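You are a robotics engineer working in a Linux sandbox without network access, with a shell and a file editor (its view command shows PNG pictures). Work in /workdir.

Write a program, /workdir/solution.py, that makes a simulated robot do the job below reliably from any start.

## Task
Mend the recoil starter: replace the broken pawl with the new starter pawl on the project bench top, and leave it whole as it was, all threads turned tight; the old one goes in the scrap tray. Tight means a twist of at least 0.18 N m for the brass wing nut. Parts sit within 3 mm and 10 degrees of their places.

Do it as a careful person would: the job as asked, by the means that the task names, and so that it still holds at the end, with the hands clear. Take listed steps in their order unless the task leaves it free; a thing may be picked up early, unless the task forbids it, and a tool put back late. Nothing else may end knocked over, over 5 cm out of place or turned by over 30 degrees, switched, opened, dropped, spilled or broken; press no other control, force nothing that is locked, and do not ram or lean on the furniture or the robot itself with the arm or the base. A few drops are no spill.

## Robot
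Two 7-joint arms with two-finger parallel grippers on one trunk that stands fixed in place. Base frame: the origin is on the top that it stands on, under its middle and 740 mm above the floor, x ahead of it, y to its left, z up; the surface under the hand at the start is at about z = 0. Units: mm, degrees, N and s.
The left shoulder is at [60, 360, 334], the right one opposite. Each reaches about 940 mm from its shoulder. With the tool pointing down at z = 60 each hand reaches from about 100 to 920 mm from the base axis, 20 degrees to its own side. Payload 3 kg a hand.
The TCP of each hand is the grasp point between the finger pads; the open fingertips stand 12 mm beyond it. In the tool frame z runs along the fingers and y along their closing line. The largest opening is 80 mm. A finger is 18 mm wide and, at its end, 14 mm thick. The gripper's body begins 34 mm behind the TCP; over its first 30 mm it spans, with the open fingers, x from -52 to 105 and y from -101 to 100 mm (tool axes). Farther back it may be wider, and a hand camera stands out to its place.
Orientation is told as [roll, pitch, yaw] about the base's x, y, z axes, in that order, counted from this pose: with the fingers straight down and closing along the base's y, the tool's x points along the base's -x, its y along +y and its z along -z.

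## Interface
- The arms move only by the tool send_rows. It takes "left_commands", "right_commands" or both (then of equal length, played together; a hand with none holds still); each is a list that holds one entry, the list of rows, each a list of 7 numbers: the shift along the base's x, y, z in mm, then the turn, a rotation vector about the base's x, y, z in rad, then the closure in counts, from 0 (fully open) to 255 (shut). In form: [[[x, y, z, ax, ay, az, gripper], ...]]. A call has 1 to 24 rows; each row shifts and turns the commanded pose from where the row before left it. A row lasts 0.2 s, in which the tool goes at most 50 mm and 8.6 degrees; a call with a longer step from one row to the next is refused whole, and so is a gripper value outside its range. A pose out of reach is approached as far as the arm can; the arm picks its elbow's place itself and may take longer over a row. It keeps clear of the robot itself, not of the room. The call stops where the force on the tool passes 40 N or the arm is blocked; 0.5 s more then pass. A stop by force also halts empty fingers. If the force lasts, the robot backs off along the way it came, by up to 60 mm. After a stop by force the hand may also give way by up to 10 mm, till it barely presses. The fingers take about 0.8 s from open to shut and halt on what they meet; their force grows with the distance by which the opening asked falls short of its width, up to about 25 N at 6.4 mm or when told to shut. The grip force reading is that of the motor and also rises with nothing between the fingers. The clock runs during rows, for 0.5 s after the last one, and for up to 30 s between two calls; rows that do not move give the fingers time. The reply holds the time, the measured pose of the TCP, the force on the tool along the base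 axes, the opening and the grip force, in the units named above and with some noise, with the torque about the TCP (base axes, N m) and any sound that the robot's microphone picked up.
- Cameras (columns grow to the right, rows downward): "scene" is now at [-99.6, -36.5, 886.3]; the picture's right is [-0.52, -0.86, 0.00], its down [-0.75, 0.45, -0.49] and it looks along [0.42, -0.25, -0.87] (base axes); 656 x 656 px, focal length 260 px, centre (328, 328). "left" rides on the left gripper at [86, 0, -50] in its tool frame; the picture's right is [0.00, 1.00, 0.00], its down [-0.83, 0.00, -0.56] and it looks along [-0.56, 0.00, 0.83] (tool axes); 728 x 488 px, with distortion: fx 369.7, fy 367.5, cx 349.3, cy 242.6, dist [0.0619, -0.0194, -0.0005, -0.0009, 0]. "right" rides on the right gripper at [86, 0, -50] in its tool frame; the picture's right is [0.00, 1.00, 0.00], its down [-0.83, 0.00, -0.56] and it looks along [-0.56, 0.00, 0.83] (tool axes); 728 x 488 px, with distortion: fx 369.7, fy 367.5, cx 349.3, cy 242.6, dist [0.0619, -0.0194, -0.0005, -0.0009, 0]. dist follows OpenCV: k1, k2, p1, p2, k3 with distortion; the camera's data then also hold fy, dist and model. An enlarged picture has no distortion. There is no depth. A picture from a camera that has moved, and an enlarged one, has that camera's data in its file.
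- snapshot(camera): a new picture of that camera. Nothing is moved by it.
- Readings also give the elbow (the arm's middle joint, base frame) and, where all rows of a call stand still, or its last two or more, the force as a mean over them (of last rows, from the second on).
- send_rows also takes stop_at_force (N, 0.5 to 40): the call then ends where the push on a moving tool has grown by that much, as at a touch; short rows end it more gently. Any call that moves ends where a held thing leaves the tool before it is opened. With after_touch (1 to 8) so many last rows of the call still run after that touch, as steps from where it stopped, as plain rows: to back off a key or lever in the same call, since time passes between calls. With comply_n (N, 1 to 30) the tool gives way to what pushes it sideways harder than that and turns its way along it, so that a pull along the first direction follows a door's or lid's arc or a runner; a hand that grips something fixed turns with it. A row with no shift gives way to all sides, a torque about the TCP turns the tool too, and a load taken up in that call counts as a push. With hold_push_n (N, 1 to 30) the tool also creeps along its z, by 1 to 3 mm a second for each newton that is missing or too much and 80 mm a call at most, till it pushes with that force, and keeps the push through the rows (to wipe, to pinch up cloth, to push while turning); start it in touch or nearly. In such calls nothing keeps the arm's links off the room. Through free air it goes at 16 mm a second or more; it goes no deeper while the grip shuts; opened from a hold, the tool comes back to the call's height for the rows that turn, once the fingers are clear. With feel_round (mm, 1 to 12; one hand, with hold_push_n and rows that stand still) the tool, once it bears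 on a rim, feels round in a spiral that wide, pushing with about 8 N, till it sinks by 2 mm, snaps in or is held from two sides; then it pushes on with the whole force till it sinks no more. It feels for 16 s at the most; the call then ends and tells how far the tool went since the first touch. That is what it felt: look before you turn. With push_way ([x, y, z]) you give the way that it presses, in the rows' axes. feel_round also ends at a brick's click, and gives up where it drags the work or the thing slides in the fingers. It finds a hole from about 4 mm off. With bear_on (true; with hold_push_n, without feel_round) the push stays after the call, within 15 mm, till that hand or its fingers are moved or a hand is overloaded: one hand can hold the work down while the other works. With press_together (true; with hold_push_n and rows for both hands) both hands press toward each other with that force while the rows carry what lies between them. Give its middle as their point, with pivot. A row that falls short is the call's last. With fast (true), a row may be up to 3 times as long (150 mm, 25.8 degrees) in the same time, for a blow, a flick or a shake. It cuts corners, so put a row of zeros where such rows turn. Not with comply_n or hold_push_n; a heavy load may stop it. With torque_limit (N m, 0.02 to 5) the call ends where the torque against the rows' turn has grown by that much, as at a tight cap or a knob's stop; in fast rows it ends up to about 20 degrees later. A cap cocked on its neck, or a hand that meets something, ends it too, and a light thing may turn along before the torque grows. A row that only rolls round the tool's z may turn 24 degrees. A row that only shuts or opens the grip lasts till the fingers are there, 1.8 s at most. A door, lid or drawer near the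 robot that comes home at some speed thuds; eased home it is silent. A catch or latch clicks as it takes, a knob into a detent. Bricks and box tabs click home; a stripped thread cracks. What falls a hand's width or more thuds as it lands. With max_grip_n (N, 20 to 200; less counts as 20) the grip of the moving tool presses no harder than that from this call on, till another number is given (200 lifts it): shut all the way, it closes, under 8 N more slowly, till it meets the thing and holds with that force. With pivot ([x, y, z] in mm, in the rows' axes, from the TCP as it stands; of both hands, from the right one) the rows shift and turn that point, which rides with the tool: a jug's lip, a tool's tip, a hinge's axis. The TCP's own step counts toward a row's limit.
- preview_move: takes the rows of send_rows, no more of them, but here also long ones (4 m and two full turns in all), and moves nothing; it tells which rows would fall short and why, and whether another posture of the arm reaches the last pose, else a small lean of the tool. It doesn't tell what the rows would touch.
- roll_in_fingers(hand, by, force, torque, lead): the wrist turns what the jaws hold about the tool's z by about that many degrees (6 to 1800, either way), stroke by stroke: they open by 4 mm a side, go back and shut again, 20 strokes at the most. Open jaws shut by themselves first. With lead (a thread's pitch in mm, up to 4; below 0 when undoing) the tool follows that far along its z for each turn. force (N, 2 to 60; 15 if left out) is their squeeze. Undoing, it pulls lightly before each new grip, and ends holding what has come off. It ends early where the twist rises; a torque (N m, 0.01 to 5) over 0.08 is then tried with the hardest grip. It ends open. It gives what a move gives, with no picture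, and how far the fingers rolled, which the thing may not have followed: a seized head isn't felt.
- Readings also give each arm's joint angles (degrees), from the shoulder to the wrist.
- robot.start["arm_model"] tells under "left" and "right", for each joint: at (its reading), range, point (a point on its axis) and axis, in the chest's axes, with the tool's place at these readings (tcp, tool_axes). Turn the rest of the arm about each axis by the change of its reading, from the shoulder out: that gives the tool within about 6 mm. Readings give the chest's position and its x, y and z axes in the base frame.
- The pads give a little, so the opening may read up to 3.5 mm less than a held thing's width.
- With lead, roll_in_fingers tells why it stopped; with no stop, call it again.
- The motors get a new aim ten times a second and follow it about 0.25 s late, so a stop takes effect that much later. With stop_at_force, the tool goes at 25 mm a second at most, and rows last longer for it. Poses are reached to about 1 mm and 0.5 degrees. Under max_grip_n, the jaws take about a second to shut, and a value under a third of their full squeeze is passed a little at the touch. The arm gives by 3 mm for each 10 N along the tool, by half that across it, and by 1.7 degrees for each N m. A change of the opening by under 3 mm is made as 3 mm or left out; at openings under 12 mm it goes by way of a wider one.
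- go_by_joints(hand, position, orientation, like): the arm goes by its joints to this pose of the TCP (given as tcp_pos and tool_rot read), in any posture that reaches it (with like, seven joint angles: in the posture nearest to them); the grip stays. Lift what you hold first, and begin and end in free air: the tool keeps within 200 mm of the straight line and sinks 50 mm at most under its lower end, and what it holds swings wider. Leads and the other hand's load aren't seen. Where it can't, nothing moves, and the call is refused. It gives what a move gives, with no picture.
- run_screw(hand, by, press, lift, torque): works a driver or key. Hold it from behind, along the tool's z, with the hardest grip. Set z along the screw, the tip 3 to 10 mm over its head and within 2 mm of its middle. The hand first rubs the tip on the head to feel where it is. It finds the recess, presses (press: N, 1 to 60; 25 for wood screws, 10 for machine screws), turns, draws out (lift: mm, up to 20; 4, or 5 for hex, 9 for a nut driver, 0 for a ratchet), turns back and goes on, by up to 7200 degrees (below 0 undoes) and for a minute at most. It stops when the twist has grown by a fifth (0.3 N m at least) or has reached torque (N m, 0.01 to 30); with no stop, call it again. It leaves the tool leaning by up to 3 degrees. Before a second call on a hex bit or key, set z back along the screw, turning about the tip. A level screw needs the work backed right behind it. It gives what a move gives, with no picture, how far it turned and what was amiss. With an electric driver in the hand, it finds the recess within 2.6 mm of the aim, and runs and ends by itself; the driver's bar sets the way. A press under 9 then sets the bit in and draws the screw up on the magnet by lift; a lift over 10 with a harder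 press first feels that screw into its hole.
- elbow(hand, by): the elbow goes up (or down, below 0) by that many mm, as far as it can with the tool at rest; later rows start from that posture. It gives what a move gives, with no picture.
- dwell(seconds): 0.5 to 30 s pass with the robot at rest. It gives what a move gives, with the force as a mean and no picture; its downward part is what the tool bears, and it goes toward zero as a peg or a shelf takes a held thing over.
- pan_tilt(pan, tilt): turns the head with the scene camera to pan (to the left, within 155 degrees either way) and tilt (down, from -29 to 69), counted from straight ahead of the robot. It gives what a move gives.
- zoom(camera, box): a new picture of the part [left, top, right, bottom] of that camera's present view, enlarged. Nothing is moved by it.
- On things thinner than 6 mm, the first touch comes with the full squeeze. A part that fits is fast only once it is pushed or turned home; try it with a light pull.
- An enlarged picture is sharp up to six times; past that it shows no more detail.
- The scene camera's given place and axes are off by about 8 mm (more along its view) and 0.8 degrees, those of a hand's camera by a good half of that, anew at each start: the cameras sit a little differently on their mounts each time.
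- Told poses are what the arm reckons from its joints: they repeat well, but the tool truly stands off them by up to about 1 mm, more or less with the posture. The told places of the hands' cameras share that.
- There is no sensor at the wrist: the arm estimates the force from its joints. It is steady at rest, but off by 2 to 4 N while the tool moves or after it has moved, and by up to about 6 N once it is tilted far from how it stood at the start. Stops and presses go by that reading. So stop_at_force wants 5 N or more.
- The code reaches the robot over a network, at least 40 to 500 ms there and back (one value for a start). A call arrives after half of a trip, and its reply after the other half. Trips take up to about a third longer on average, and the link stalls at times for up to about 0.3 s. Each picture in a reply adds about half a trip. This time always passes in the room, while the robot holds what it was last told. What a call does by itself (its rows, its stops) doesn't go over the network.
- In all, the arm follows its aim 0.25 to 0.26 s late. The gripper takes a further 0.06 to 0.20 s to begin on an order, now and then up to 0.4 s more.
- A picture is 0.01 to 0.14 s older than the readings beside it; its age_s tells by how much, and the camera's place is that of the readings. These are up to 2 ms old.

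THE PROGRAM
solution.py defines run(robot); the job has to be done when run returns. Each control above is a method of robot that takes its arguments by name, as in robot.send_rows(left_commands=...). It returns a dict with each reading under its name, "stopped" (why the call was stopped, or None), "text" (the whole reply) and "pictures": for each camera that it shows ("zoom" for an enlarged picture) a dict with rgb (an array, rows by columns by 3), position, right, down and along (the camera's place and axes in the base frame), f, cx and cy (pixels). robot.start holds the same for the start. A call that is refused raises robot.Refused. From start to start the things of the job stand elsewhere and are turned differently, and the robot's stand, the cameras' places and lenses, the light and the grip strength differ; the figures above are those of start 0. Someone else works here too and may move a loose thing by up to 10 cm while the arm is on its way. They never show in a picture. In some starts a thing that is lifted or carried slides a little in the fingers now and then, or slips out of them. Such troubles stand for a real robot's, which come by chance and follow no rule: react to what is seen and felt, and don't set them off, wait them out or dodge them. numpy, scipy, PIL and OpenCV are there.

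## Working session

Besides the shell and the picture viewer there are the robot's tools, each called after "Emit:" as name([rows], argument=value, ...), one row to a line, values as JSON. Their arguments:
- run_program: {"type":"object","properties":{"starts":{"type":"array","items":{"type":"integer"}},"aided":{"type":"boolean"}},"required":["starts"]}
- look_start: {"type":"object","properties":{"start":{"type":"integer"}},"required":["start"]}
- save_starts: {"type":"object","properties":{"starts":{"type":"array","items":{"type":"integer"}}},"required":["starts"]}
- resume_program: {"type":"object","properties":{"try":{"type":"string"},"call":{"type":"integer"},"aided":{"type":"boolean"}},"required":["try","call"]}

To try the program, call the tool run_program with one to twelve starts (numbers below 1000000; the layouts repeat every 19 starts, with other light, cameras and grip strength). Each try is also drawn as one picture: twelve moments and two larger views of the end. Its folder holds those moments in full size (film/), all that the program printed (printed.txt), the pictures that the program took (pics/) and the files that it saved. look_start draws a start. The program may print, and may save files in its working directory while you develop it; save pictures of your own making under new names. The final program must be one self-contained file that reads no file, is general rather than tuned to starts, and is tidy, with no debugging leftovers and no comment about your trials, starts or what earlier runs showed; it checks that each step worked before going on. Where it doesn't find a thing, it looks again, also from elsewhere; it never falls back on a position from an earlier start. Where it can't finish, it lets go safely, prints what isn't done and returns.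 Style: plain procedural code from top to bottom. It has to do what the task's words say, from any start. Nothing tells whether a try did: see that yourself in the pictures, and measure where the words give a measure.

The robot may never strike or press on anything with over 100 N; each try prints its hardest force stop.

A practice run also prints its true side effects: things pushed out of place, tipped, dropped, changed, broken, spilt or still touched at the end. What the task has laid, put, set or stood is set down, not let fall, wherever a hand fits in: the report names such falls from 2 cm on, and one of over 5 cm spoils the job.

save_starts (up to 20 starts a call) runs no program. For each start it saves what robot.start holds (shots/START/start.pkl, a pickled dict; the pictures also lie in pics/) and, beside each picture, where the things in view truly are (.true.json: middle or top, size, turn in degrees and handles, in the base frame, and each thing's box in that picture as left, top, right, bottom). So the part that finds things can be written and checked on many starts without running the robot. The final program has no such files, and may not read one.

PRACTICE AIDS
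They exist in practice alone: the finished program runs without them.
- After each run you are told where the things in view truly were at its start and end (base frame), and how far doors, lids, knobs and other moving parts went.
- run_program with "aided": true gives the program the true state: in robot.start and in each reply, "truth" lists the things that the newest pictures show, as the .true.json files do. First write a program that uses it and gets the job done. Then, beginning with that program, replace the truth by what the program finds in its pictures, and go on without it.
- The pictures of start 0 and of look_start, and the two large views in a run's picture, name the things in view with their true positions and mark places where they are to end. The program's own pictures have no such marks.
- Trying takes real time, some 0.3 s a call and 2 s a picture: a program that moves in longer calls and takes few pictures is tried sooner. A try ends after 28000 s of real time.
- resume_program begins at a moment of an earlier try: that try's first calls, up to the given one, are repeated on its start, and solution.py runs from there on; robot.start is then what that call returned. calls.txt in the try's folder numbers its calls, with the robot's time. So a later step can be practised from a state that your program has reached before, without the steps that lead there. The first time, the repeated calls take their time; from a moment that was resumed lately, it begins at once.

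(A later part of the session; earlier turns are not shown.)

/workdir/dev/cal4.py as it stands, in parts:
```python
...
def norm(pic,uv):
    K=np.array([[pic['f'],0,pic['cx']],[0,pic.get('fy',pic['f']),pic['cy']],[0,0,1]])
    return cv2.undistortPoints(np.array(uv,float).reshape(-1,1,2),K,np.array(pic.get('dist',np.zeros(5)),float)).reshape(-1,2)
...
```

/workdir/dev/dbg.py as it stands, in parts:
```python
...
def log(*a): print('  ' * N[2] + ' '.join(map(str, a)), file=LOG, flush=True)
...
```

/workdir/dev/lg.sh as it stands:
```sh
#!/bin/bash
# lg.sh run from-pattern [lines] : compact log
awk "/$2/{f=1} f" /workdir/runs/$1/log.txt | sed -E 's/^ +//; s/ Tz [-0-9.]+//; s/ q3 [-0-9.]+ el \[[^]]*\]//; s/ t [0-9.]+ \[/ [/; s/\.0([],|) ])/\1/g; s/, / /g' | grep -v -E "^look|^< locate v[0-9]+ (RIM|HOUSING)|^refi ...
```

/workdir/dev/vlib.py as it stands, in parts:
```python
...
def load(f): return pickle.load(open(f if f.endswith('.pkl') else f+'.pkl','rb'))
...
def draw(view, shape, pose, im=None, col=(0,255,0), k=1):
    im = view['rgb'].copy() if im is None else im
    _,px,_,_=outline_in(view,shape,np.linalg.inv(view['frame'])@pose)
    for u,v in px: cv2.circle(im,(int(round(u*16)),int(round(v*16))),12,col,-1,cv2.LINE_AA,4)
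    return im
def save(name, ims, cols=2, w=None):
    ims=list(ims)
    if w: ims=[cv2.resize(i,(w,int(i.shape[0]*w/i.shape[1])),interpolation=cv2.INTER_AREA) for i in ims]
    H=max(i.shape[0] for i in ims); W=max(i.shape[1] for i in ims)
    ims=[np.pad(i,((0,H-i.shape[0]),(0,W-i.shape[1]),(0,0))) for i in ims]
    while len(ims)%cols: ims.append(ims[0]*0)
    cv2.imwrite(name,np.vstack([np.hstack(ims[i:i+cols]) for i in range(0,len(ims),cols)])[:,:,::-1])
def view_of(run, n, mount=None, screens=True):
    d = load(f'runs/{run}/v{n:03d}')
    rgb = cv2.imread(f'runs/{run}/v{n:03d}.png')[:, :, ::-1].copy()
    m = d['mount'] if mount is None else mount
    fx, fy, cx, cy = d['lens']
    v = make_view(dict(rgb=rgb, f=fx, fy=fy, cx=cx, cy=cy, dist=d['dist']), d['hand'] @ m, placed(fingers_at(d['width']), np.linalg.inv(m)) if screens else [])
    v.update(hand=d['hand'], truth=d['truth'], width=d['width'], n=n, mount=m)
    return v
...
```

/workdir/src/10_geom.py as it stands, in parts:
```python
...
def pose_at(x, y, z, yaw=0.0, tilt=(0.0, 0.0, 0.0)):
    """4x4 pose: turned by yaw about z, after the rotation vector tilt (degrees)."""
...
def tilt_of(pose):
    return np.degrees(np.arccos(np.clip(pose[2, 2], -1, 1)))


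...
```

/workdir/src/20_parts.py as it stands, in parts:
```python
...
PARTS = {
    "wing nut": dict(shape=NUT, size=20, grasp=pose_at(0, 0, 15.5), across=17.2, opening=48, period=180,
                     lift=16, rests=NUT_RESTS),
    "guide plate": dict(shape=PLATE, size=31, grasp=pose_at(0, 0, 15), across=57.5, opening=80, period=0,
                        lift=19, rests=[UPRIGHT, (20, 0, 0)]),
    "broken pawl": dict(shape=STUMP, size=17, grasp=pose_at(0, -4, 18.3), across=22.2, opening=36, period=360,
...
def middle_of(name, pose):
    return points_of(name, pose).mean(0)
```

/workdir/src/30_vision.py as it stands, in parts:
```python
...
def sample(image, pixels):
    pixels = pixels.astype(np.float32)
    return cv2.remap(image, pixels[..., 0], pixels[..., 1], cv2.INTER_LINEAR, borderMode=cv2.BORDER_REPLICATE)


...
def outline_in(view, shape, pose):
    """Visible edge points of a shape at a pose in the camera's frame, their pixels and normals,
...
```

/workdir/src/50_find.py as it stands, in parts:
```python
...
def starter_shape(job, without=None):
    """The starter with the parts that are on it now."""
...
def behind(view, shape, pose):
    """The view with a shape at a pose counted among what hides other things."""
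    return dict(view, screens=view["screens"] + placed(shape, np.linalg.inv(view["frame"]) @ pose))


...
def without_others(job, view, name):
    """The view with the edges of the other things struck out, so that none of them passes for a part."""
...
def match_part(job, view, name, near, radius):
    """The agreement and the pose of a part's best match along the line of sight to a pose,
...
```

```bash
cd /workdir; for s in 19 13 17 18 15 4 8 2; do echo "== $s"; grep -A6 CHAOS runs/026_start$s/log.txt | grep -E "CHAOS|TRUTH" | sed -E 's/^ +//' | tr '\n' ' '; echo; done; dev/lg.sh 026_start19 "> slide_starter" 22; dev/lg.sh 026_start19 "take_off broken" 50
```

```text
== 19
CHAOS ('guide plate', False, False) row 6 of 17 TRUTH guide plate [269.0, -184.0, 93.0] -22.0 0 TRUTH guide plate [264.0, -154.0, 6.0] -22.0 0 CHAOS ('broken pawl', False, False) row 11 of 14 TRUTH broken pawl [303.0, -309.0, 66.0] -28.0 2 TRUTH broken pawl [303.0, -309.0, 55.0] -24.0 0 
== 13
CHAOS ('wing nut', False, False) row 15 of 18 TRUTH brass wing nut [261.0, -79.0, 72.0] -85.0 0 TRUTH brass wing nut [260.0, -79.0, 9.0] -85.0 0 CHAOS ('new pawl', True, False) row 1 of 2 TRUTH starter pawl [316.0, -221.0, 55.0] 113.0 0 TRUTH starter pawl [339.0, -278.0, 73.0] -68.0 0 TRUTH starter pawl [342.0, -281.0, 57.0] -63.0 68 CHAOS ('guide plate', True, False) row 5 of 7 TRUTH guide plate [327.0, -248.0, 68.0] -67.0 0 
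== 17
CHAOS ('broken pawl', False, False) row 10 of 19 TRUTH broken pawl [282.0, -107.0, 76.0] -55.0 0 TRUTH broken pawl [266.0, -148.0, 6.0] 177.0 180 
== 18
CHAOS ('guide plate', False, False) row 8 of 17 TRUTH guide plate [250.0, -175.0, 78.0] -33.0 0 TRUTH guide plate [247.0, -162.0, 16.0] -31.0 21 
== 15
CHAOS ('guide plate', False, False) row 1 of 18 TRUTH guide plate [276.0, -294.0, 112.0] -62.0 0 TRUTH guide plate [275.0, -293.0, 68.0] -58.0 0 CHAOS ('broken pawl', False, False) row 9 of 21 TRUTH broken pawl [284.0, -176.0, 83.0] -71.0 0 TRUTH broken pawl [288.0, -166.0, 6.0] -95.0 0 CHAOS ('wing nut', True, False) row 2 of 15 TRUTH brass wing nut [278.0, -86.0, 50.0] -79.0 0 TRUTH brass wing nut [279.0, -90.0, 9.0] -79.0 0 CHAOS ('broken pawl', False, True) row 1 of 27 TRUTH broken pawl [279.0, 50.0, 42.0] -122.0 0 TRUTH broken pawl [283.0, 35.0, 6.0] -102.0 0 
== 4
CHAOS ('guide plate', False, False) row 3 of 16 TRUTH guide plate [331.0, -138.0, 113.0] -42.0 0 TRUTH guide plate [315.0, -120.0, 47.0] -35.0 53 
== 8
CHAOS ('wing nut', False, False) row 17 of 18 TRUTH brass wing nut [271.0, -50.0, 21.0] -84.0 0 TRUTH brass wing nut [271.0, -49.0, 9.0] -84.0 0 CHAOS ('guide plate', True, False) row 4 of 6 TRUTH guide plate [363.0, -204.0, 68.0] -27.0 0 
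== 2
CHAOS ('guide plate', False, False) row 1 of 14 TRUTH guide plate [383.0, -184.0, 113.0] -68.0 0 TRUTH guide plate [375.0, -168.0, 74.0] -68.0 34 
> slide_starter_clear 
send#23 l 1 [220.9 -81.7 190.4] [-0.1 0.2 -64.7] F [1 -0.2 -1.4] w 80 
send#24 l 19 [258.2 -299 134.7] [0 -0.3 -135] F [1.6 1 0.5] w 80 
< see_starter  = v10 (257.2 -299.9 0.2|-20.5 t0)
> close_on left guide plate (257.2 -299.9 62.2|-20.5 t0) [(257.2 -299.9 77.2|-135 t0) 80 57.50]
send#26 l 4 [256.7 -299.9 93.2] [0 0.3 -135] F [1.2 -0.5 -0.6] w 80 
send#27 l 13 [256.5 -300 77.3] [0 0.3 -135] F [0.1 -1.1 0.6] w 80 
< lower left 77.21 = 0.09 
send#28 l 1 [256.7 -300.1 77.5] [0.1 0.2 -135] F [0.8 -0.6 0.7] w 57.4 
< close_on  = True 
send#29 l 13 [275.6 -293.1 76.8] [-0.1 0.1 -135.2] F [-7.5 -2.9 0.4] w 56.9 
TRUTH recoil starter [295 -302 44] -22 0
TRUTH starter pawl [246 -282 55] 158 0
TRUTH guide plate [275 -294 68] -23 0
TRUTH starter pawl [169 -102 18] -44 0
TRUTH brass wing nut [275 -294 83] -23 0
TRUTH broken pawl [302 -309 55] -22 0
send#30 l 1 [275.6 -293.1 76.8] [-0.1 0.1 -135.2] F [-0.3 -0.9 0.6] w 79.9 
send#31 l 3 [279.4 -292.8 113.2] [-0.1 0.1 -135.2] F [0.4 0.3 -2.3] w 79.9 
send#32 l 4 [276.1 -292.3 134.3] [0.4 0.1 -134.7] F [0.2 -1.2 -1] w 79.9 
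< see_starter  = v11 (275.3 -293.7 0|-22.3 t0)
send#34 l 1 [276 -292.3 134.1] [0.4 0.1 -134.7] F [0.2 -1.3 -1] w 47.9 
> take_off broken pawl
send#141 l 1 [275 -292.8 121.7] [0.3 0 -112.5] F [0.3 -0.9 -0.4] w 35.9 
send#142 l 15 [302.6 -309 115.4] [-0.2 0.1 -22.7] F [0.1 0.3 -0.8] w 35.9 
< see_starter  = v33 (275.6 -292.9 -0.2|-22.4 t0)
> close_on left broken pawl (304.2 -304.7 48.8|-22.4 t0) [(302.7 -308.4 67.1|-22.4 t0) 36 22.20]
send#144 l 4 [302.7 -308.3 83.3] [-0.2 0.1 -22.7] F [-0.5 0.7 0.1] w 35.9 
send#145 l 13 [302.9 -308.3 67] [-0.2 0.1 -22.7] F [0.4 0.8 2.1] w 35.9 
< lower left 67.08 = -0.08 
send#146 l 1 [302.3 -308.5 67.2] [-0.2 0.1 -22.5] F [-0.9 -0.1 2] w 21.4 
TRUTH broken pawl [303 -309 55] -28 2
< close_on  = True 
> lift_off left
send#147 l 15 [302.3 -308.5 67.4] [-0.1 0 -22.3] F [0.1 -0.8 0.7] w 21.4 !! stopped in row 3 (left hand): the force on the tool changed by as much as was asked; the comma
CHAOS ('broken pawl' False False) row 11 of 14
send#148 l 11 [302.8 -308.3 78.4] [0 0 -22.4] F [-0.3 -1.8 -1.5] w 21.4 
TRUTH broken pawl [303 -309 66] -28 2
send#149 l 2 [303 -308.6 80.7] [0 0 -22.4] F [0.8 -2.3 -3] w 30.4 
TRUTH broken pawl [303 -309 55] -24 0
send#150 l 2 [303 -308.6 80.5] [0 0 -22.4] F [0.7 -2.2 -3] w 30.4 
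send#151 l 1 [303.1 -308.6 80.5] [0 0 -22.4] F [0.7 -2.3 -3] w 0 
< lift_off  = True 
> set_aside 
> set_down left (180 10 18.5|-85 t0)
> let_go left
send#152 l 1 [303 -308.6 80.4] [0 0 -22.4] F [0.8 -2.3 -3.1] w 36 
send#153 l 3 [302.5 -308.9 115.5] [0 0 -22.4] F [0.7 -0.9 -0.2] w 36 
> seek left broken pawl
< in_reach left (296.6 -286.6 190|-65 t0) = True 
send#155 l 9 [296.9 -286.4 189.4] [-0.1 -0.2 -65.2] F [-1.3 -0.2 -1.4] w 79.9 
< match_part v35 broken pawl (377.1 -347.8 6|67.7 t0) 10 = [0.00 (368.8 -339.4 20|67.7 t0)] 
< match_part v36 broken pawl (421.1 -467.8 6|30.2 t0) 10 = [0.68 (428.3 -469.1 5.5|-144.8 t90)] 
< match_part v37 broken pawl (198.1 -274.8 6|157.7 t0) 10 = [0.49 (215.9 -257.1 54.3|154.4 t83.8)] 
< match_part v38 broken pawl (393.1 -426.8 6|30.2 t0) 10 = [0.59 (394.8 -428.7 23|-147.5 t180)] 
< match_part v39 broken pawl (419.4 -475 11.5|-148.3 t90) 10 = [0.68 (436.3 -480.4 5.5|-144.5 t90)] 
< match_part v40 broken pawl (274.4 -221 11.5|91.7 t90) 10 = [0.31 (275 -216.7 54.5|88.6 t90)] 
< match_part v41 broken pawl (412.6 -445.5 11.5|-154.3 t90) 10 = [0.72 (408.3 -459.6 5.5|-146.7 t90)] 
< scan left broken pawl v34 (305.1 -304.8 62.1|-22.3 t0.2) = [0.72 (408.3 -459.6 5.5|-146.7 t90)] 
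< seek  = None (408.3 -459.6 5.5|-146.7 t90)
< set_down  = False 
> pick_up left broken pawl
< in_reach left (411.7 -453.5 13.5|160 t0) = False 
< in_reach left (411.6 -453.7 13.5|150 t0) = False 
< in_reach left (411.5 -453.9 13.5|140 t0) = False 
< in_reach left (411.3 -454 13.5|130 t0) = False 
< in_reach left (411.2 -454 13.5|120 t0) = False 
< in_reach left (411.6 -453.3 14.9|170 t0) = False 
< in_reach left (411.2 -453 13.5|-160 t0) = False 
< in_reach left (411.4 -453 13.5|-170 t0) = False 
< in_reach left (411.1 -454 13.5|110 t0) = False 
< in_reach left (411.1 -454 13.5|-70 t0) = False 
```

```bash
cd /workdir && dev/lg.sh 026_start13 "CHAOS ..guide plate" 75 200 | grep -v "^< in_reach.*True"
```

```text
CHAOS ('guide plate' True False) row 5 of 7
send#301 l 5 [326.8 -249.2 97.5] [0.1 0 -83.6] F [-0.3 1 0.7] w 56.2 
send#302 l 2 [326.9 -249.7 96.1] [0.1 0 -83.6] F [-0.3 1 2] w 65.1 
TRUTH guide plate [327 -248 68] -67 0
send#303 l 2 [326.9 -249.6 96] [0.1 0 -83.6] F [-0.4 1 2] w 65.1 
send#304 l 1 [327.1 -249.5 96] [0.1 0 -83.6] F [-0.4 0.8 2] w 7.2 
send#305 l 16 [327.1 -249.5 96] [0.1 0 -83.6] F [-0.2 0.9 2.1] w 7.2 !! stopped in row 3 (left hand): the force on the tool changed by as much as was asked; the commanded pose now lies on the row's li
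send#306 l 16 [327.1 -249.5 96] [0.1 0 -83.6] F [-0.3 0.6 2] w 7.2 !! stopped in row 4 (left hand): the force on the tool changed by as much as was asked; the commanded pose now lies on the row's line
send#307 l 16 [327.1 -249.5 96] [0.1 0 -83.6] F [-0.3 0.9 2.3] w 7.2 !! stopped in row 3 (left hand): the force on the tool changed by as much as was asked; the commanded pose now lies on the row's li
< lower left 75.71 = 20.29 
send#308 l 2 [327.3 -249 114] [0 0.2 -83.6] F [-0.4 -0.3 -10.2] w 7.2 
TRUTH recoil starter [335 -263 59] -66 8
TRUTH starter pawl [313 -217 77] 114 8
TRUTH guide plate [326 -246 86] -67 8
TRUTH starter pawl [339 -273 68] -67 8
send#309 l 4 [326.7 -249.5 106.2] [0 -0.1 -84.1] F [-0.2 0.7 -7.9] w 7.2 
TRUTH recoil starter [334 -267 52] -67 4
TRUTH starter pawl [314 -219 66] 113 4
TRUTH guide plate [326 -247 77] -69 4
TRUTH starter pawl [338 -276 62] -69 4
> survey_starter 
send#311 l 5 [327.1 -249.6 199.3] [-0.2 0 -84] F [-1.3 0.6 -10.6] w 7.2 
TRUTH recoil starter [332 -258 142] -69 16
TRUTH starter pawl [315 -214 166] 112 16
TRUTH guide plate [326 -246 170] -70 16
TRUTH starter pawl [336 -270 149] -71 16
send#312 l 8 [320.6 -130.3 250.3] [-0.1 -0.4 -70] F [-1.1 0 -10.4] w 7.2 
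TRUTH recoil starter [327 -137 192] -55 17
TRUTH starter pawl [300 -99 217] 127 17
TRUTH guide plate [318 -127 221] -56 17
TRUTH starter pawl [334 -148 199] -57 17
< locate_in_depth v73 RIM (237.8 -275.3 1.1|0 t0) 12 0 = [0.29 (237.6 -285.2 -6.3|0 t0)] 
send#314 l 2 [320.6 -130.4 250.3] [-0.1 -0.4 -70] F [-1.1 0.1 -10.5] w 7.2 
send#315 l 11 [299.5 -219.7 249.9] [0.1 0.4 -10.3] F [0.1 0.1 -10.3] w 7.2 
TRUTH recoil starter [309 -218 191] 5 17
TRUTH starter pawl [262 -222 216] -174 17
TRUTH guide plate [295 -220 220] 3 17
TRUTH starter pawl [321 -218 198] 2 17
< locate_in_depth v74 RIM (384.5 -364.7 1.7|0 t0) 12 0 = [0.30 (404.9 -380.9 -18.5|0 t0)] 
send#317 l 2 [299.5 -219.6 250.1] [0.1 0.4 -9.8] F [0.3 -0.1 -10.5] w 7.2 
send#318 l 10 [241.9 -65.8 221.9] [-0.1 -0.4 -58.5] F [-0.2 -0.3 1.1] w 0 !! stopped in row 8 (left hand): the held thing left the tool; the commanded pose is now the measured one
TRUTH recoil starter [213 -88 56] -53 5
TRUTH starter pawl [181 -43 65] 119 6
TRUTH guide plate [199 -68 78] -105 5
TRUTH starter pawl [218 -94 67] -52 5
TRUTH brass wing nut [257 -135 9] -174 0
TRUTH parts board [150 -148 6] -50 0
< locate_in_depth v75 RIM (201.1 -80 2|0 t0) 12 0 = [0.86 (199.9 -72.4 11|-0 t0)] 
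< see_starter  = None (200 -73.4 0|-52.8 t0)
send#320 l 8 [200 -74.4 110.4] [-0.2 0.1 -70.8] F [-2.6 4 16.4] w 0 
< lower_onto  = False 
> let_go left
send#321 l 1 [199.9 -74.4 110.1] [-0.1 0.2 -70.9] F [-1 0.6 0.9] w 80 
send#322 l 3 [200 -74.7 140.4] [0.2 -0.2 -70.9] F [-1 0.3 0.5] w 80 
> seek left guide plate
send#324 l 5 [191.6 -55.2 190] [0 0 -65] F [-0.3 0 1.7] w 80 
< match_part v77 guide plate (203 -73.4 58|-52.6 t0) 10 = [0.91 (199.8 -69.3 70.3|-52.6 t4.8)] 
< scan left guide plate v76 (199.8 -73.7 95.1|-52.6 t0.2) = [0.91 (199.8 -69.3 70.3|-52.6 t4.8)] 
< seek  = None (199.8 -69.3 70.3|-52.6 t4.8)
> pick_up left guide plate
< choose_grasp left guide plate = [(199.5 -68 85.2|-85 t0) 80 57.50] 
send#328 l 6 [199.2 -68.3 125.2] [-0.2 0.1 -84.9] F [0.1 0.7 1.2] w 80 
< locate v78 PLATE (199.8 -69.3 70.3|-52.6 t4.8) 12 0.00 = [0.88 (199 -68.9 71.2|-59.4 t4.8)] 
< see_part  = True (199 -68.9 71.2|-59.4 t4.8)
< choose_grasp left guide plate = [(198.9 -67.7 86.2|-85 t0) 80 57.50] 
> close_on left guide plate (199 -68.9 71.2|-59.4 t4.8) [(198.9 -67.7 86.2|-85 t0) 80 57.50]
send#331 l 3 [198.8 -67.5 102.5] [0.1 -0.1 -85.3] F [1.2 -0.3 1.1] w 80 
send#332 l 13 [198.6 -67.8 85.3] [0.1 0 -85.3] F [-0.2 0.8 1.5] w 80 
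< lower left 86.18 = -0.88 
send#333 l 1 [198.6 -67.8 85.3] [0.1 -0.1 -85.3] F [-0.4 1 1.8] w 56.7 
< close_on  = True 
> lift_off left
```

```bash
cd /workdir && dev/lg.sh 026_start17 "CHAOS ..broken" 62 200 | grep -v "^< in_reach.*True" | grep -v "^send.*w \(79.9\|80\)"
```

```text
CHAOS ('broken pawl' False False) row 10 of 19
send#126 l 10 [281.7 -106.7 88.8] [0.1 -0.2 -53.9] F [-2.3 0 -0.6] w 21.8 
TRUTH broken pawl [282 -107 76] -55 0
send#127 l 2 [257.1 -74.9 81.1] [0.1 -0.2 -63.1] F [0.8 -1.3 0.4] w 30.9 
TRUTH broken pawl [266 -148 6] 177 180
send#128 l 2 [257.2 -74.9 81.1] [0.1 -0.2 -63.1] F [0.8 -1.3 0.4] w 30.9 
send#129 l 1 [257.2 -74.9 81] [0.1 -0.2 -63.1] F [0.9 -1.3 0.5] w 0 
> let_go left
send#130 l 1 [257.2 -74.9 81] [0.1 -0.2 -63.1] F [0.8 -1.3 0.5] w 35.9 
send#131 l 3 [257.5 -75.1 116.3] [0.1 0.2 -63.1] F [-0.7 -0.1 0.1] w 35.9 
> seek left broken pawl
send#133 l 6 [253.2 -54.9 189.5] [0.1 0.1 -65.1] F [-0.3 -1.9 0.7] w 79.8 
< match_part v31 broken pawl (390.3 -167.4 6|-123.2 t0) 10 = [0.26 (380.7 -157.5 12|59.7 t0)] 
< match_part v32 broken pawl (125.3 -70.4 6|-55.7 t0) 10 = [0.39 (115.3 -77.9 -0|122.1 t0)] 
< match_part v33 broken pawl (369.3 -171.4 6|-138.2 t0) 10 = [0.09 (354.3 -161.1 25.5|-143.7 t90)] 
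< match_part v34 broken pawl (443.3 -8.4 6|-78.2 t0) 10 = [0.39 (439.1 -16.9 12|-139.6 t0)] 
< match_part v35 broken pawl (390.2 -167.2 17|56.8 t180) 10 = [0.42 (381.2 -157.4 20|-128.4 t0)] 
< match_part v36 broken pawl (256.9 -146.5 11.5|176.8 t90) 10 = [0.79 (266 -144 11|176.4 t180)] 
< scan left broken pawl v30 (261.3 -73.4 61.9|-63.2 t0.2) = [0.79 (266 -144 11|176.4 t180)] 
< seek  = None (266 -144 11|176.4 t180)
< set_down  = False 
> pick_up left broken pawl
< choose_grasp left broken pawl = [(265.7 -147.8 16.1|-20 t0) 35.82 22.82] 
send#142 l 13 [265.9 -147.3 56.7] [-0.3 -0.2 -20.2] F [-0.4 -2.2 1.2] w 35.7 
< locate v37 STUMP (266 -144 11|176.4 t180) 12 30 = [0.77 (266.3 -144.2 11|174.6 t180)] 
< see_part  = True (266.3 -144.2 11|174.6 t180)
< choose_grasp left broken pawl = [(265.8 -148.1 16.2|-20 t0) 35.80 22.80] 
> close_on left broken pawl (266.3 -144.2 11|174.6 t180) [(265.8 -148.1 16.2|-20 t0) 35.80 22.80]
send#145 l 3 [265.1 -148.2 31.8] [0.4 0 -19.6] F [-4.1 3.6 3.9] w 36.1 
send#146 l 7 [266.3 -148.6 32.4] [-0.1 0 -20] F [-2.7 -2.2 1.7] w 35.7 
send#147 l 6 [265.6 -148.5 32.4] [-0.1 -0.1 -20] F [-1.3 -1.1 2.4] w 35.7 
send#148 l 13 [265.6 -148.5 32.4] [0 0 -20] F [-0.3 -0.6 1.6] w 35.7 !! stopped in row 3 (left hand): the force on the tool changed by as much as was asked; the commanded pose now lies on the row's li
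send#149 l 13 [265.5 -148.7 32.4] [-0.1 -0.1 -20] F [-1.2 0 1.5] w 35.7 !! stopped in row 4 (left hand): the force on the tool changed by as much as was asked; the commanded pose now lies on the row's
send#150 l 13 [265.6 -148.6 32.4] [-0.1 -0.1 -20] F [-1.1 -0.7 0.7] w 35.7 !! stopped in row 4 (left hand): the force on the tool changed by as much as was asked; the commanded pose now lies on the ro
< lower left 16.16 = 16.24 
send#151 l 1 [265.6 -148.6 32.4] [-0.1 -0.1 -20.1] F [-1 -0.5 0.4] w 35.7 
send#152 l 3 [265.9 -147.8 61.9] [-0.1 0 -20.1] F [2.2 -2.4 0.2] w 35.7 
< close_on  = False 
< choose_grasp left broken pawl = [(265.8 -148.1 16.2|-20 t0) 35.80 22.80] 
send#154 l 8 [265.6 -148.6 56.8] [-0.1 0 -20.1] F [0.8 1.6 -0.1] w 35.7 
< locate v38 STUMP (266.3 -144.2 11|174.6 t180) 12 30 = [0.78 (265.9 -144.2 11|174.6 t180)] 
< see_part  = True (265.9 -144.2 11|174.6 t180)
< choose_grasp left broken pawl = [(265.4 -148.1 16.2|-20 t0) 35.80 22.80] 
> close_on left broken pawl (265.9 -144.2 11|174.6 t180) [(265.4 -148.1 16.2|-20 t0) 35.80 22.80]
send#157 l 3 [264.9 -147.4 31.9] [-0.1 0 -20] F [-0.7 -0.7 1] w 35.7 
send#158 l 7 [266.4 -148.6 32.4] [-0.1 -0.1 -20.1] F [-0.9 -0.6 2.5] w 35.7 
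send#159 l 6 [264.8 -148 32.3] [-0.1 0 -20.1] F [0.3 0.4 0.5] w 35.7 
send#160 l 6 [266.1 -148.3 32.4] [0.4 0 -20] F [1.3 -1.3 2.2] w 35.7 
send#161 l 6 [264.9 -147.7 31.7] [-0.1 0 -20] F [-0.5 0.1 0.8] w 35.7 
send#162 l 7 [265.6 -148.1 32.4] [-0.1 0 -20] F [-1.5 -0.3 0.9] w 35.7 
send#163 l 13 [265.5 -148.2 32.4] [0 0 -20] F [-1.8 -1.8 1.1] w 35.7 !! stopped in row 3 (left hand): the force on the tool changed by as much as was asked; the commanded pose now lies on the row's li
send#164 l 13 [265.4 -148.4 32.4] [0 0 -20] F [-1.2 -1.2 0.5] w 35.7 !! stopped in row 4 (left hand): the force on the tool changed by as much as was asked; the commanded pose now lies on the row's li
send#165 l 13 [265.3 -148.5 32.4] [0 0 -20] F [-0.9 -1.8 -0.3] w 35.7 !! stopped in row 3 (left hand): the force on the tool changed by as much as was asked; the commanded pose now lies on the row's l
< lower left 16.17 = 16.23 
send#166 l 1 [265.3 -148.5 32.4] [0 0 -20] F [-1 -1.8 -0.6] w 35.7 
send#167 l 3 [265.6 -147.7 62.2] [0 0 -20] F [1.7 -0.8 -1.3] w 35.7 
< close_on  = False 
```

```bash
cd /workdir && dev/lg.sh 026_start2 "CHAOS ..guide" 70 200 | grep -v "^< in_reach.*True" | grep -E "TRUTH|seek|see_part|close_on|lower|lift_off|choose" | head -30; echo ======; dev/lg.sh 026_start4 "CHAOS ..guide" 700 200 | grep -E "TRUTH guide|seek|close_on|lift_off|set_down|set_right|held_prop|see_held|put_on" | head -70
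```

```text
TRUTH guide plate [383 -184 113] -68 0
TRUTH guide plate [375 -168 74] -68 34
> seek left guide plate
< seek  = None (376.3 -169.1 70|-146.3 t29.3)
< choose_grasp left guide plate = [(374.8 -166.7 69.4|-150 t0) 68.77 55.77] 
< see_part  = True (371.7 -171.9 61.1|-147.8 t30)
< choose_grasp left guide plate = [(370.5 -169.4 69.2|-140 t0) 68.73 55.73] 
> close_on left guide plate (371.7 -171.9 61.1|-147.8 t30) [(370.5 -169.4 69.2|-140 t0) 68.73 55.73]
< lower left 69.20 = 2.50 
< close_on  = False 
< choose_grasp left guide plate = [(370.5 -169.4 69.2|-140 t0) 68.73 55.73] 
< see_part  = True (372.4 -172.5 61.3|-147.8 t30)
< choose_grasp left guide plate = [(371.1 -169.9 69.4|-140 t0) 68.73 55.73] 
> close_on left guide plate (372.4 -172.5 61.3|-147.8 t30) [(371.1 -169.9 69.4|-140 t0) 68.73 55.73]
< lower left 69.41 = 2.49 
TRUTH starter pawl [371 -156 55] 116 7
TRUTH starter pawl [152 -124 18] -66 0
< close_on  = True 
> lift_off left
TRUTH guide plate [376 -167 75] -65 33
< lift_off  = False 
TRUTH starter pawl [370 -156 55] 114 0
< see_part  = True (374 -170.7 62.5|-149.3 t29.5)
< choose_grasp left guide plate = [(372.4 -168.3 61.8|-180 t0) 69.75 56.75] 
======
TRUTH guide plate [331 -138 113] -42 0
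TRUTH guide plate [315 -120 47] -35 53
> seek left guide plate
< seek  = None (319.7 -125.8 33.2|-131.5 t28.1)
< set_down  = False 
> seek left guide plate
< seek  = None (319.3 -126.1 33.5|-132.7 t28.1)
> seek left guide plate
< seek  = None (318.4 -125.4 34.7|-140.4 t27.8)
> seek left guide plate
< seek  = None (317.8 -125.2 35.4|-141.7 t27.3)
> close_on left guide plate (318.5 -124.5 35.6|-139.2 t27.3) [(316.5 -121.9 35.9|-50 t0) 70.87 57.87]
TRUTH guide plate [260 -67 13] 177 165
TRUTH guide plate [256 -63 6] -169 180
< close_on  = False 
> seek left guide plate
< seek  = None (256.2 -63.2 0|-139.2 t0)
> close_on left guide plate (254.9 -63.4 -0.6|-139.2 t0) [(254.9 -63.4 17.5|-140 t0) 70.59 57.59]
< close_on  = True 
> lift_off left
TRUTH guide plate [256 -63 25] -169 180
< lift_off  = True 
> set_down left (200 0 19.1|-85 t0)
TRUTH guide plate [200 0 19] -114 179
TRUTH guide plate [200 0 6] -114 180
< set_down  = True 
> close_on left broken pawl (397.1 -202.6 48.9|-42.6 t0) [(394.4 -205.5 67.2|-42.6 t0) 36 22.20]
< close_on  = True 
> lift_off left
< lift_off  = True 
> set_down left (280 50 18|-85 t0)
< set_down  = True 
> put_on new pawl (31 0 49|0 t0)
> close_on left new pawl (184.6 -107.4 12.1|-35.6 t0) [(182.9 -106.2 27.1|-23.9 t0) 44 30.80]
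< close_on  = True 
> lift_off left
< lift_off  = True 
< see_held  = True (3.5 -0.1 -16.8|-9.6 t1.5)
< held_properly  = True 
< see_held  = True (3.7 0 -16.9|-8.8 t1.5)
< held_properly  = True 
> put_on guide plate (0 0 62|0 t0)
> close_on left guide plate (200.7 -0.5 -1.2|-84.3 t0.5) [(200.5 -0.5 13.8|-85 t0) 80 57.50]
< close_on  = True 
> lift_off left
TRUTH guide plate [200 1 26] -114 180
< lift_off  = True 
< see_held  = True (1 0 -15.9|0.5 t0.5)
< held_properly  = True 
TRUTH guide plate [373 -180 97] -73 179
TRUTH guide plate [373 -181 92] -72 179
< see_held  = True (-0 -0.1 -15.4|0.5 t0.7)
< held_properly  = True 
TRUTH guide plate [373 -181 88] -72 180
TRUTH guide plate [374 -180 77] -72 180
TRUTH guide plate [374 -180 95] -72 180
TRUTH guide plate [374 -181 91] -73 179
< see_held  = True (-0.3 -0.2 -15.9|0.6 t1.5)
< held_properly  = True 
TRUTH guide plate [373 -181 87] -72 180
TRUTH guide plate [374 -181 77] -72 180
TRUTH guide plate [373 -180 96] -72 179
TRUTH guide plate [374 -181 91] -72 180
< see_held  = True (-0 -0 -15.3|0.6 t3.1)
< held_properly  = True 
TRUTH guide plate [373 -181 87] -73 177
TRUTH guide plate [373 -181 77] -73 177
TRUTH guide plate [373 -180 96] -73 177
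> set_right 
> set_down left (200 0 16.9|-85 t0)
```

```bash
cd /workdir && grep -B1 -A1 "left the tool" runs/0{17,18,19,20,21,24,26}_*/log.txt | sed -E 's/ +/ /g; s/ Tz.*!!/ !!/; s/ Tz.*//' | cut -c1-210; ls -d runs/0{17,18,20,21,24,26}_* | wc -l
```

```text
runs/020_start19/log.txt- < see_held = True (-1.1 -0.0 -15.4|-0.3 t1.0)
runs/020_start19/log.txt: send#165 l 14 t 345.5 [288.7, -111.9, 71.2] [-0.2, -0.2, -57.3] F [0.0, -0.4, -0.2] !! stopped in row 3 (left hand): the held thing left the tool; the commanded pose is now the measure
runs/020_start19/log.txt- TRUTH brass wing nut [290.0, -100.0, 9.0] -61.0 0
--
runs/021_start29/log.txt- > lift_off left
runs/021_start29/log.txt: send#104 l 21 t 234.1 [268.3, -282.5, 87.8] [0.2, -0.2, -85.4] F [1.5, 1.1, -1.1] !! stopped in row 12 (left hand): the held thing left the tool; the commanded pose is now the measured
runs/021_start29/log.txt- send#105 l 9 t 235.7 [268.4, -282.5, 87.8] [0.1, -0.2, -85.3] F [1.5, 1.2, -1.2] !! stopped in row 4 (left hand): the force on the tool changed by as much as was asked; the commanded p
--
runs/021_start30/log.txt- > set_down left [260 -70 0] -85.00
runs/021_start30/log.txt: send#91 l 18 t 193.4 [259.5, -70.5, 28.1] [-0.1, 0.1, -84.7] F [0.4, 1.4, 1.4] !! stopped in row 18 (left hand): the held thing left the tool; the commanded pose is now the measured on
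runs/021_start30/log.txt- TRUTH brass wing nut [261.0, -71.0, 9.0] -70.0 0
--
runs/024_start12/log.txt-> hover_over_tray 
runs/024_start12/log.txt: send#356 r 28 t 680.3 [480.3, -465.5, 84.9] [0.0, -0.2, -0.2] F [1.4, 0.5, -1.3] !! stopped in row 3 (right hand): the held thing left the tool; the commanded pose is now the measured 
runs/024_start12/log.txt- TRUTH broken pawl [453.0, -487.0, 9.0] 3.0 90
--
runs/024_start3/log.txt- > lower_onto (0.0 0.0 62.0|0.0 t0.0)
runs/024_start3/log.txt: send#162 l 17 t 343.2 [245.7, -102.8, 66.3] [0.2, 0.0, -85.0] F [-0.7, 1.7, -2.3] !! stopped in row 5 (left hand): the held thing left the tool; the commanded pose is now the measured o
runs/024_start3/log.txt- TRUTH guide plate [237.0, -62.0, 6.0] -65.0 0
--
runs/024_start33/log.txt- > lower_onto (31.0 0.0 49.0|0.0 t0.0)
runs/024_start33/log.txt: send#142 l 14 t 302.2 [245.5, -178.5, 98.5] [0.5, 0.4, -11.8] F [-0.2, 0.0, -0.5] !! stopped in row 7 (left hand): the held thing left the tool; the commanded pose is now the measured 
runs/024_start33/log.txt- TRUTH starter pawl [275.0, -274.0, 55.0] 177.0 0
--
runs/026_start13/log.txt- send#317 l 2 t 661.3 [299.5, -219.6, 250.1] [0.1, 0.4, -9.8] F [0.3, -0.1, -10.5]
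runs/026_start13/log.txt: send#318 l 10 t 663.6 [241.9, -65.8, 221.9] [-0.1, -0.4, -58.5] F [-0.2, -0.3, 1.1] !! stopped in row 8 (left hand): the held thing left the tool; the commanded pose is now the measure
runs/026_start13/log.txt- TRUTH recoil starter [213.0, -88.0, 56.0] -53.0 5
--
runs/026_start18/log.txt- > lower_onto (0.0 0.0 81.5|38.0 t0.0)
runs/026_start18/log.txt: send#208 l 19 t 421.5 [280.2, -135.5, 80.8] [-0.1, 0.0, -99.2] F [1.7, 0.7, -0.6] !! stopped in row 4 (left hand): the held thing left the tool; the commanded pose is now the measured 
runs/026_start18/log.txt- TRUTH brass wing nut [239.0, -119.0, 8.0] -74.0 133
--
runs/026_start8/log.txt- send#200 l 2 t 417.6 [300.1, -219.7, 249.9] [-0.1, 0.0, -10.0] F [1.8, 2.0, -11.0]
runs/026_start8/log.txt: send#201 l 10 t 420.2 [239.8, -60.4, 220.6] [0.1, 0.0, -59.7] F [1.1, 0.9, 2.0] !! heard: thud / stopped in row 10 (left hand): the held thing left the tool; the commanded pose is now t
runs/026_start8/log.txt- TRUTH recoil starter [203.0, -41.0, 57.0] -1.0 5
35
```

```bash
cd /workdir && nproc; python3 - <<'E'
import pickle
d=pickle.load(open('runs/026_start2/v030.pkl','rb'))
for t in d['truth']: print(t)
E
dev/lg.sh 026_start18 "held thing left" 170 200 | grep -E "TRUTH brass|seek|close_on|lift_off|set_down|set_right|held_prop|see_held|put_on|scan" | head -40; dev/lg.sh 026_start13 "CHAOS ..new" 170 200 | grep -E "TRUTH starter pawl .3[3-9]|TRUTH starter pawl .[12]|seek|close_on|lift_off|set_down|set_right|held_prop|see_held|put_on|scan" | head -40
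```

```text
2
{'name': 'recoil starter', 'centre': [390.0, -205.0, 44.0], 'size': [230.0, 176.0, 88.0], 'yaw': -68.0, 'tilt': 0, 'foot_top_z': [0.0, 88.0]}
{'name': 'starter pawl', 'centre': [370.0, -156.0, 55.0], 'size': [11.0, 31.0, 11.0], 'yaw': 114.0, 'tilt': 0, 'foot_top_z': [49.0, 60.0]}
{'name': 'guide plate', 'centre': [375.0, -166.0, 74.0], 'size': [58.0, 58.0, 12.0], 'yaw': -66.0, 'tilt': 33, 'foot_top_z': [52.0, 95.0]}
{'name': 'starter pawl', 'centre': [152.0, -124.0, 18.0], 'size': [11.0, 31.0, 11.0], 'yaw': -66.0, 'tilt': 0, 'foot_top_z': [12.0, 23.0]}
{'name': 'brass wing nut', 'centre': [251.0, -60.0, 9.0], 'size': [37.0, 18.0, 18.0], 'yaw': -85.0, 'tilt': 0, 'foot_top_z': [0.0, 19.0]}
{'name': 'broken pawl', 'centre': [390.0, -214.0, 55.0], 'size': [11.0, 23.0, 11.0], 'yaw': -67.0, 'tilt': 0, 'foot_top_z': [49.0, 60.0]}
{'name': 'scrap tray inside', 'top': [493.0, -466.0, 4.0], 'size': [130.0, 100.0], 'yaw': -44.0}
{'name': 'parts board', 'centre': [146.0, -126.0, 6.0], 'size': [110.0, 100.0, 12.0], 'yaw': -66.0, 'tilt': 0, 'foot_top_z': [0.0, 12.0]}
{'name': 'leaflet', 'centre': [636.0, -113.0, 133.0], 'size': [420.0, 193.0, 265.0], 'yaw': -45.0, 'tilt': 0, 'foot_top_z': [0.0, 265.0]}
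{'name': 'scrap tray', 'centre': [493.0, -466.0, 15.0], 'size': [140.0, 110.0, 30.0], 'yaw': -44.0, 'tilt': 0, 'foot_top_z': [0.0, 30.0]}
TRUTH brass wing nut [239 -119 8] -74 133
> seek left wing nut
< scan left wing nut v47 (280.5 -134.7 64|-101.1 t0.3) = [0.72 (245.7 -117.8 13.6|-74.2 t133)] 
< seek  = None (245.7 -117.8 13.6|-74.2 t133)
> close_on left wing nut (245.5 -117.5 14|-73.9 t133) [(241.8 -118.4 14|-70 t0) 32.50 19.50]
TRUTH brass wing nut [238 -120 9] -70 90
TRUTH brass wing nut [237 -117 9] -70 90
< close_on  = False 
> close_on left wing nut (246.6 -114.7 8.4|-70.7 t89.2) [(240.1 -116.9 13.3|-70 t0) 27.03 14.03]
< close_on  = True 
> lift_off left
TRUTH brass wing nut [236 -118 27] -69 90
< lift_off  = True 
< see_held  = True (-1.1 5.4 -3.2|-0.7 t88.6)
< held_properly  = False 
> set_right 
> set_down left (280 -100 12|171 t0)
TRUTH brass wing nut [281 -96 20] 172 90
TRUTH brass wing nut [281 -96 9] 171 90
< set_down  = True 
> close_on left wing nut (281 -104 9.5|173.7 t88.6) [(281.9 -95.7 14.4|-96.6 t0) 49.86 36.86]
< close_on  = True 
> lift_off left
TRUTH brass wing nut [282 -96 26] 172 90
< lift_off  = True 
< see_held  = True (8.2 -0.1 -5.4|-91.7 t91.8)
< held_properly  = False 
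> set_right 
> set_down left (280 -100 24.1|-85 t56)
TRUTH brass wing nut [279 -100 86] -177 90
TRUTH brass wing nut [279 -95 37] -163 34
TRUTH brass wing nut [279 -95 17] -163 34
TRUTH brass wing nut [279 -105 9] -163 0
< set_down  = True 
> close_on left wing nut (279.3 -104.7 0.3|-162.8 t0) [(279.3 -104.7 15.8|-162.8 t0) 48 17.20]
< close_on  = True 
> lift_off left
TRUTH brass wing nut [279 -105 26] -163 0
< lift_off  = True 
< see_held  = True (-0.1 0.4 -14.7|0 t0.8)
TRUTH starter pawl [339 -278 73] -68 0
TRUTH starter pawl [342 -281 57] -63 68
> seek left new pawl
< scan left new pawl v37 (339.6 -277.9 66.3|-66.9 t1.4) = [0.84 (347.6 -284.7 56.6|-48.3 t108.8)] 
< seek  = None (347.6 -284.7 56.6|-48.3 t108.8)
> close_on left new pawl (344.2 -287.2 56.7|-48.3 t108.8) [(340.8 -282.8 63.7|-110 t0) 36.14 23.14]
< close_on  = True 
> lift_off left
< lift_off  = False 
> close_on left new pawl (349.1 -283.1 57.2|-43.6 t109.1) [(344.8 -279.5 61.7|-40 t0) 43.89 30.89]
TRUTH starter pawl [344 -279 57] -59 70
< close_on  = True 
> lift_off left
TRUTH starter pawl [344 -279 70] -59 70
< lift_off  = True 
< see_held  = False 
< held_properly  = False 
> set_right 
> set_down left (180 0 24.1|-85 t56)
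TRUTH starter pawl [181 1 87] -104 70
TRUTH starter pawl [179 4 37] 106 127
TRUTH starter pawl [179 4 19] 106 127
TRUTH starter pawl [172 11 5] -167 90
< set_down  = True 
> close_on left new pawl (170.7 16.7 5.4|-77 t90) [(171.2 11.2 13.4|-170 t0) 25.04 12.04]
TRUTH starter pawl [172 11 5] -171 90
< close_on  = True 
> lift_off left
TRUTH starter pawl [172 11 19] -171 90
< lift_off  = True 
< see_held  = True (-0.5 -5.5 -7.9|4.5 t89.9)
< held_properly  = False 
> set_right 
> set_down left (200 20 13.5|-20 t0)
TRUTH starter pawl [201 21 18] -14 90
TRUTH starter pawl [201 22 6] -13 90
TRUTH starter pawl [201 21 5] -20 90
< set_down  = True 
> close_on left new pawl (199.3 16.4 5.4|-11.4 t89.8) [(201 22 13.3|-107.7 t0) 44.16 31.16]
TRUTH starter pawl [201 21 5] -16 90
```

```bash
cd /workdir && cat > dev/q8.py <<'E'
exec(open('/workdir/dev/vlib.py').read())
import re,sys,pickle
cv2.setNumThreads(1)
TN={'new pawl':'starter pawl','wing nut':'brass wing nut'}
out=[]
runs=sorted(glob.glob('runs/02[46]_*'))[int(sys.argv[1])::2]
for r in runs:
    L=re.findall(r'< match_part v(\d+) (\w+ \w+) \((\S+) (\S+) (\S+)\|(\S+) t(\S+)\) (\d+) = \[(\S+) \((\S+) (\S+) (\S+)\|',open(r+'/log.txt').read())
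    seen=set()
    for n,name,x,y,z,yaw,t,rad,s,px,py,pz in L:
        key=(name,round(float(px)/6),round(float(py)/6))
        if float(s)<0.45 or key in seen: continue
        seen.add(key)
        n=int(n); v=view_of(r[5:],n); j=load(f'{r}/v{n:03d}')['job']; j.update(board=None,tray=None)
        v=behind(v,starter_shape(j),j['starter'])
        sc,p=match_part(j,v,name,pose_at(float(x),float(y),float(z),float(yaw),(float(t),0,0)),float(rad))
        tr=[t for t in v['truth'] or [] if t['name']==TN.get(name,name)]
        d=min([np.linalg.norm(middle_of(name,p)-t['centre']) for t in tr],default=999)
        out.append((r[5:],n,name,sc,p,d))
pickle.dump(out,open(f'/tmp/q8_{sys.argv[1]}.pkl','wb'))
E
(python3 dev/q8.py 0 & python3 dev/q8.py 1; wait) 2>&1 | tail; python3 -c "
import pickle
o=pickle.load(open('/tmp/q8_0.pkl','rb'))+pickle.load(open('/tmp/q8_1.pkl','rb')); print(len(o))"
```

```text
77
```

```bash
cd /workdir && cat > dev/q9.py <<'E'
exec(open('/workdir/dev/vlib.py').read())
o=pickle.load(open('/tmp/q8_0.pkl','rb'))+pickle.load(open('/tmp/q8_1.pkl','rb'))
rows=[]
for r,n,name,sc,p,d in o:
    v=view_of(r,n); j=load(f'runs/{r}/v{n:03d}')['job']; j.update(board=None,tray=None)
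    v=without_others(j,behind(v,starter_shape(j),j['starter']),name)
    _, pixels, normals, share = outline_in(v, PARTS[name]['shape'], np.linalg.inv(v["frame"]) @ p)
    if len(pixels)<10: continue
    doubled = np.c_[normals[:, 0] ** 2 - normals[:, 1] ** 2, 2 * normals[:, 0] * normals[:, 1]]
    slack = 0.15 * v["lens"][0] / np.linalg.norm(v["frame"][:3, 3] - p[:3, 3])
    across = pixels[:, None] + normals[:, None] * np.array([-slack, 0, slack])[:, None]
    sup=(sample(v["field"], across) * doubled[:, None]).sum(2).max(1)
    a=np.radians([0,60,120,180,240,300]); D=np.array([np.cos(a),np.sin(a)])
    k=min(1,share/0.6)
    w1=(1+doubled@D); w2=w1**2; w4=w1**4
    bal=1/((1+doubled@doubled.T)**4).mean(1)
    rows.append((d<8,sc,[k*(sup@w/w.sum(0)).min() for w in (w1,w2,w4)]+[k*(sup@bal)/bal.sum()],name,r,n,d,tilt_of(p)))
for t,sc,vs,name,r,n,d,tl in sorted(rows,key=lambda x:(x[0],-x[1])):
    if t or sc>0.52: print('T' if t else 'g','%.2f'%sc,' '.join('%.2f'%x for x in vs),name,r,n,'d%.0f t%.0f'%(d,tl))
E
python3 dev/q9.py
```

```text
g 0.93 0.90 0.89 0.88 0.93 new pawl 024_start33 33 d11 t3
g 0.72 -0.08 -0.15 -0.15 0.39 broken pawl 026_start19 41 d185 t90
g 0.71 0.58 0.51 0.43 0.69 guide plate 026_start2 40 d11 t20
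g 0.71 0.68 0.67 0.67 0.71 guide plate 026_start4 56 d9 t28
g 0.68 -0.10 -0.21 -0.22 0.34 broken pawl 026_start19 36 d206 t90
g 0.68 -0.09 -0.22 -0.23 0.34 broken pawl 026_start19 39 d216 t90
g 0.67 0.60 0.60 0.57 0.65 guide plate 026_start2 28 d9 t30
g 0.65 0.58 0.55 0.52 0.63 new pawl 026_start13 38 d105 t90
g 0.63 0.59 0.55 0.46 0.61 guide plate 026_start4 40 d12 t20
g 0.62 0.53 0.48 0.43 0.57 new pawl 026_start13 43 d96 t90
g 0.62 -0.20 -0.26 -0.26 0.27 broken pawl 024_start6 31 d171 t99
g 0.59 0.15 0.11 0.09 0.36 broken pawl 026_start19 38 d159 t180
g 0.58 0.24 0.17 0.17 0.41 broken pawl 024_start12 71 d77 t82
g 0.57 0.56 0.54 0.50 0.58 guide plate 026_start2 37 d11 t30
g 0.57 0.45 0.38 0.31 0.54 guide plate 026_start4 26 d21 t20
g 0.56 0.06 -0.03 -0.04 0.33 broken pawl 024_start12 70 d70 t82
g 0.55 0.01 -0.12 -0.18 0.35 broken pawl 024_start12 74 d17 t90
g 0.55 0.13 -0.01 -0.02 0.33 broken pawl 024_start12 76 d84 t86
g 0.54 0.31 0.32 0.25 0.42 broken pawl 024_start12 66 d92 t94
g 0.52 0.44 0.42 0.43 0.48 new pawl 026_start13 40 d168 t90
T 0.97 0.97 0.96 0.96 0.97 guide plate 026_start18 28 d1 t20
T 0.97 0.96 0.95 0.94 0.97 guide plate 026_start2 27 d3 t29
T 0.97 0.95 0.95 0.94 0.97 guide plate 024_start7 36 d1 t0
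T 0.96 0.94 0.94 0.93 0.97 new pawl 026_start8 8 d1 t0
T 0.96 0.96 0.95 0.94 0.96 guide plate 026_start19 28 d1 t0
T 0.96 0.95 0.95 0.95 0.96 guide plate 024_start3 69 d1 t0
T 0.96 0.94 0.93 0.92 0.96 new pawl 024_start33 8 d1 t0
T 0.94 0.89 0.87 0.85 0.94 new pawl 024_start3 8 d1 t0
T 0.94 0.91 0.89 0.87 0.94 guide plate 026_start15 29 d1 t0
T 0.94 0.89 0.87 0.86 0.94 new pawl 026_start19 8 d0 t0
T 0.94 0.88 0.88 0.87 0.94 new pawl 024_start12 8 d1 t0
T 0.94 0.90 0.90 0.88 0.94 new pawl 026_start17 8 d0 t0
T 0.93 0.89 0.88 0.86 0.94 new pawl 026_start15 8 d0 t0
T 0.92 0.85 0.83 0.80 0.92 new pawl 024_start19 8 d0 t0
T 0.92 0.85 0.83 0.81 0.93 new pawl 026_start13 8 d1 t0
T 0.92 0.90 0.89 0.87 0.92 guide plate 024_start33 25 d1 t0
T 0.92 0.87 0.86 0.84 0.93 new pawl 024_start7 8 d1 t0
T 0.92 0.87 0.84 0.84 0.92 new pawl 026_start2 8 d1 t0
T 0.91 0.87 0.86 0.84 0.92 new pawl 024_start5 8 d2 t0
T 0.91 0.81 0.79 0.76 0.91 new pawl 024_start29 8 d1 t0
T 0.91 0.87 0.86 0.85 0.91 guide plate 026_start13 77 d1 t5
T 0.91 0.85 0.85 0.81 0.92 new pawl 024_start6 8 d1 t0
T 0.90 0.84 0.83 0.82 0.90 broken pawl 026_start15 36 d3 t0
T 0.90 0.77 0.72 0.69 0.89 new pawl 026_start4 8 d1 t0
T 0.89 0.79 0.74 0.69 0.89 new pawl 026_start18 8 d1 t0
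T 0.87 0.81 0.80 0.79 0.84 guide plate 026_start4 133 d1 t0
T 0.86 0.83 0.82 0.80 0.85 broken pawl 024_start6 33 d1 t0
T 0.86 0.77 0.76 0.76 0.84 broken pawl 024_start12 77 d4 t90
T 0.86 0.83 0.82 0.67 0.77 new pawl 026_start13 46 d3 t111
T 0.85 0.67 0.64 0.56 0.78 new pawl 026_start13 52 d1 t90
T 0.85 0.76 0.74 0.72 0.83 broken pawl 026_start15 80 d1 t0
T 0.84 0.80 0.80 0.78 0.84 wing nut 026_start8 24 d1 t0
T 0.84 0.81 0.79 0.76 0.84 guide plate 026_start18 30 d1 t0
T 0.82 0.71 0.68 0.65 0.83 new pawl 026_start13 57 d1 t0
T 0.82 0.78 0.78 0.75 0.81 wing nut 026_start15 52 d1 t0
T 0.82 0.76 0.75 0.71 0.80 wing nut 026_start13 25 d1 t0
T 0.79 0.74 0.71 0.67 0.83 broken pawl 026_start17 36 d1 t180
T 0.75 0.69 0.67 0.65 0.77 guide plate 026_start8 47 d1 t20
T 0.75 0.69 0.67 0.65 0.75 wing nut 026_start18 57 d1 t0
T 0.72 0.62 0.57 0.51 0.71 wing nut 026_start18 50 d1 t133
T 0.71 0.69 0.68 0.67 0.71 guide plate 026_start4 134 d1 t0
T 0.68 0.65 0.64 0.60 0.67 wing nut 026_start18 52 d2 t89
T 0.67 0.63 0.63 0.61 0.68 guide plate 026_start4 135 d1 t0
T 0.58 0.28 0.26 0.13 0.50 new pawl 026_start13 51 d1 t90
T 0.45 0.44 0.43 0.40 0.45 broken pawl 024_start6 28 d2 t90
```

```bash
cd /workdir && cat > dev/q10.py <<'E'
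exec(open('/workdir/dev/vlib.py').read())
import sys
o=pickle.load(open('/tmp/q8_0.pkl','rb'))+pickle.load(open('/tmp/q8_1.pkl','rb'))
ims=[]
for k in sys.argv[1:]:
    for r,n,name,sc,p,d in o:
        if f'{r}:{n}'==k: ims.append(draw(view_of(r,n),PARTS[name]['shape'],p))
save('/tmp/m.png',ims,3,500)
E
python3 dev/q10.py 026_start13:38 026_start13:43 026_start13:46 026_start13:51 026_start2:27 026_start2:28 026_start4:56 026_start4:26 024_start6:28
```

```text
(no output)
```

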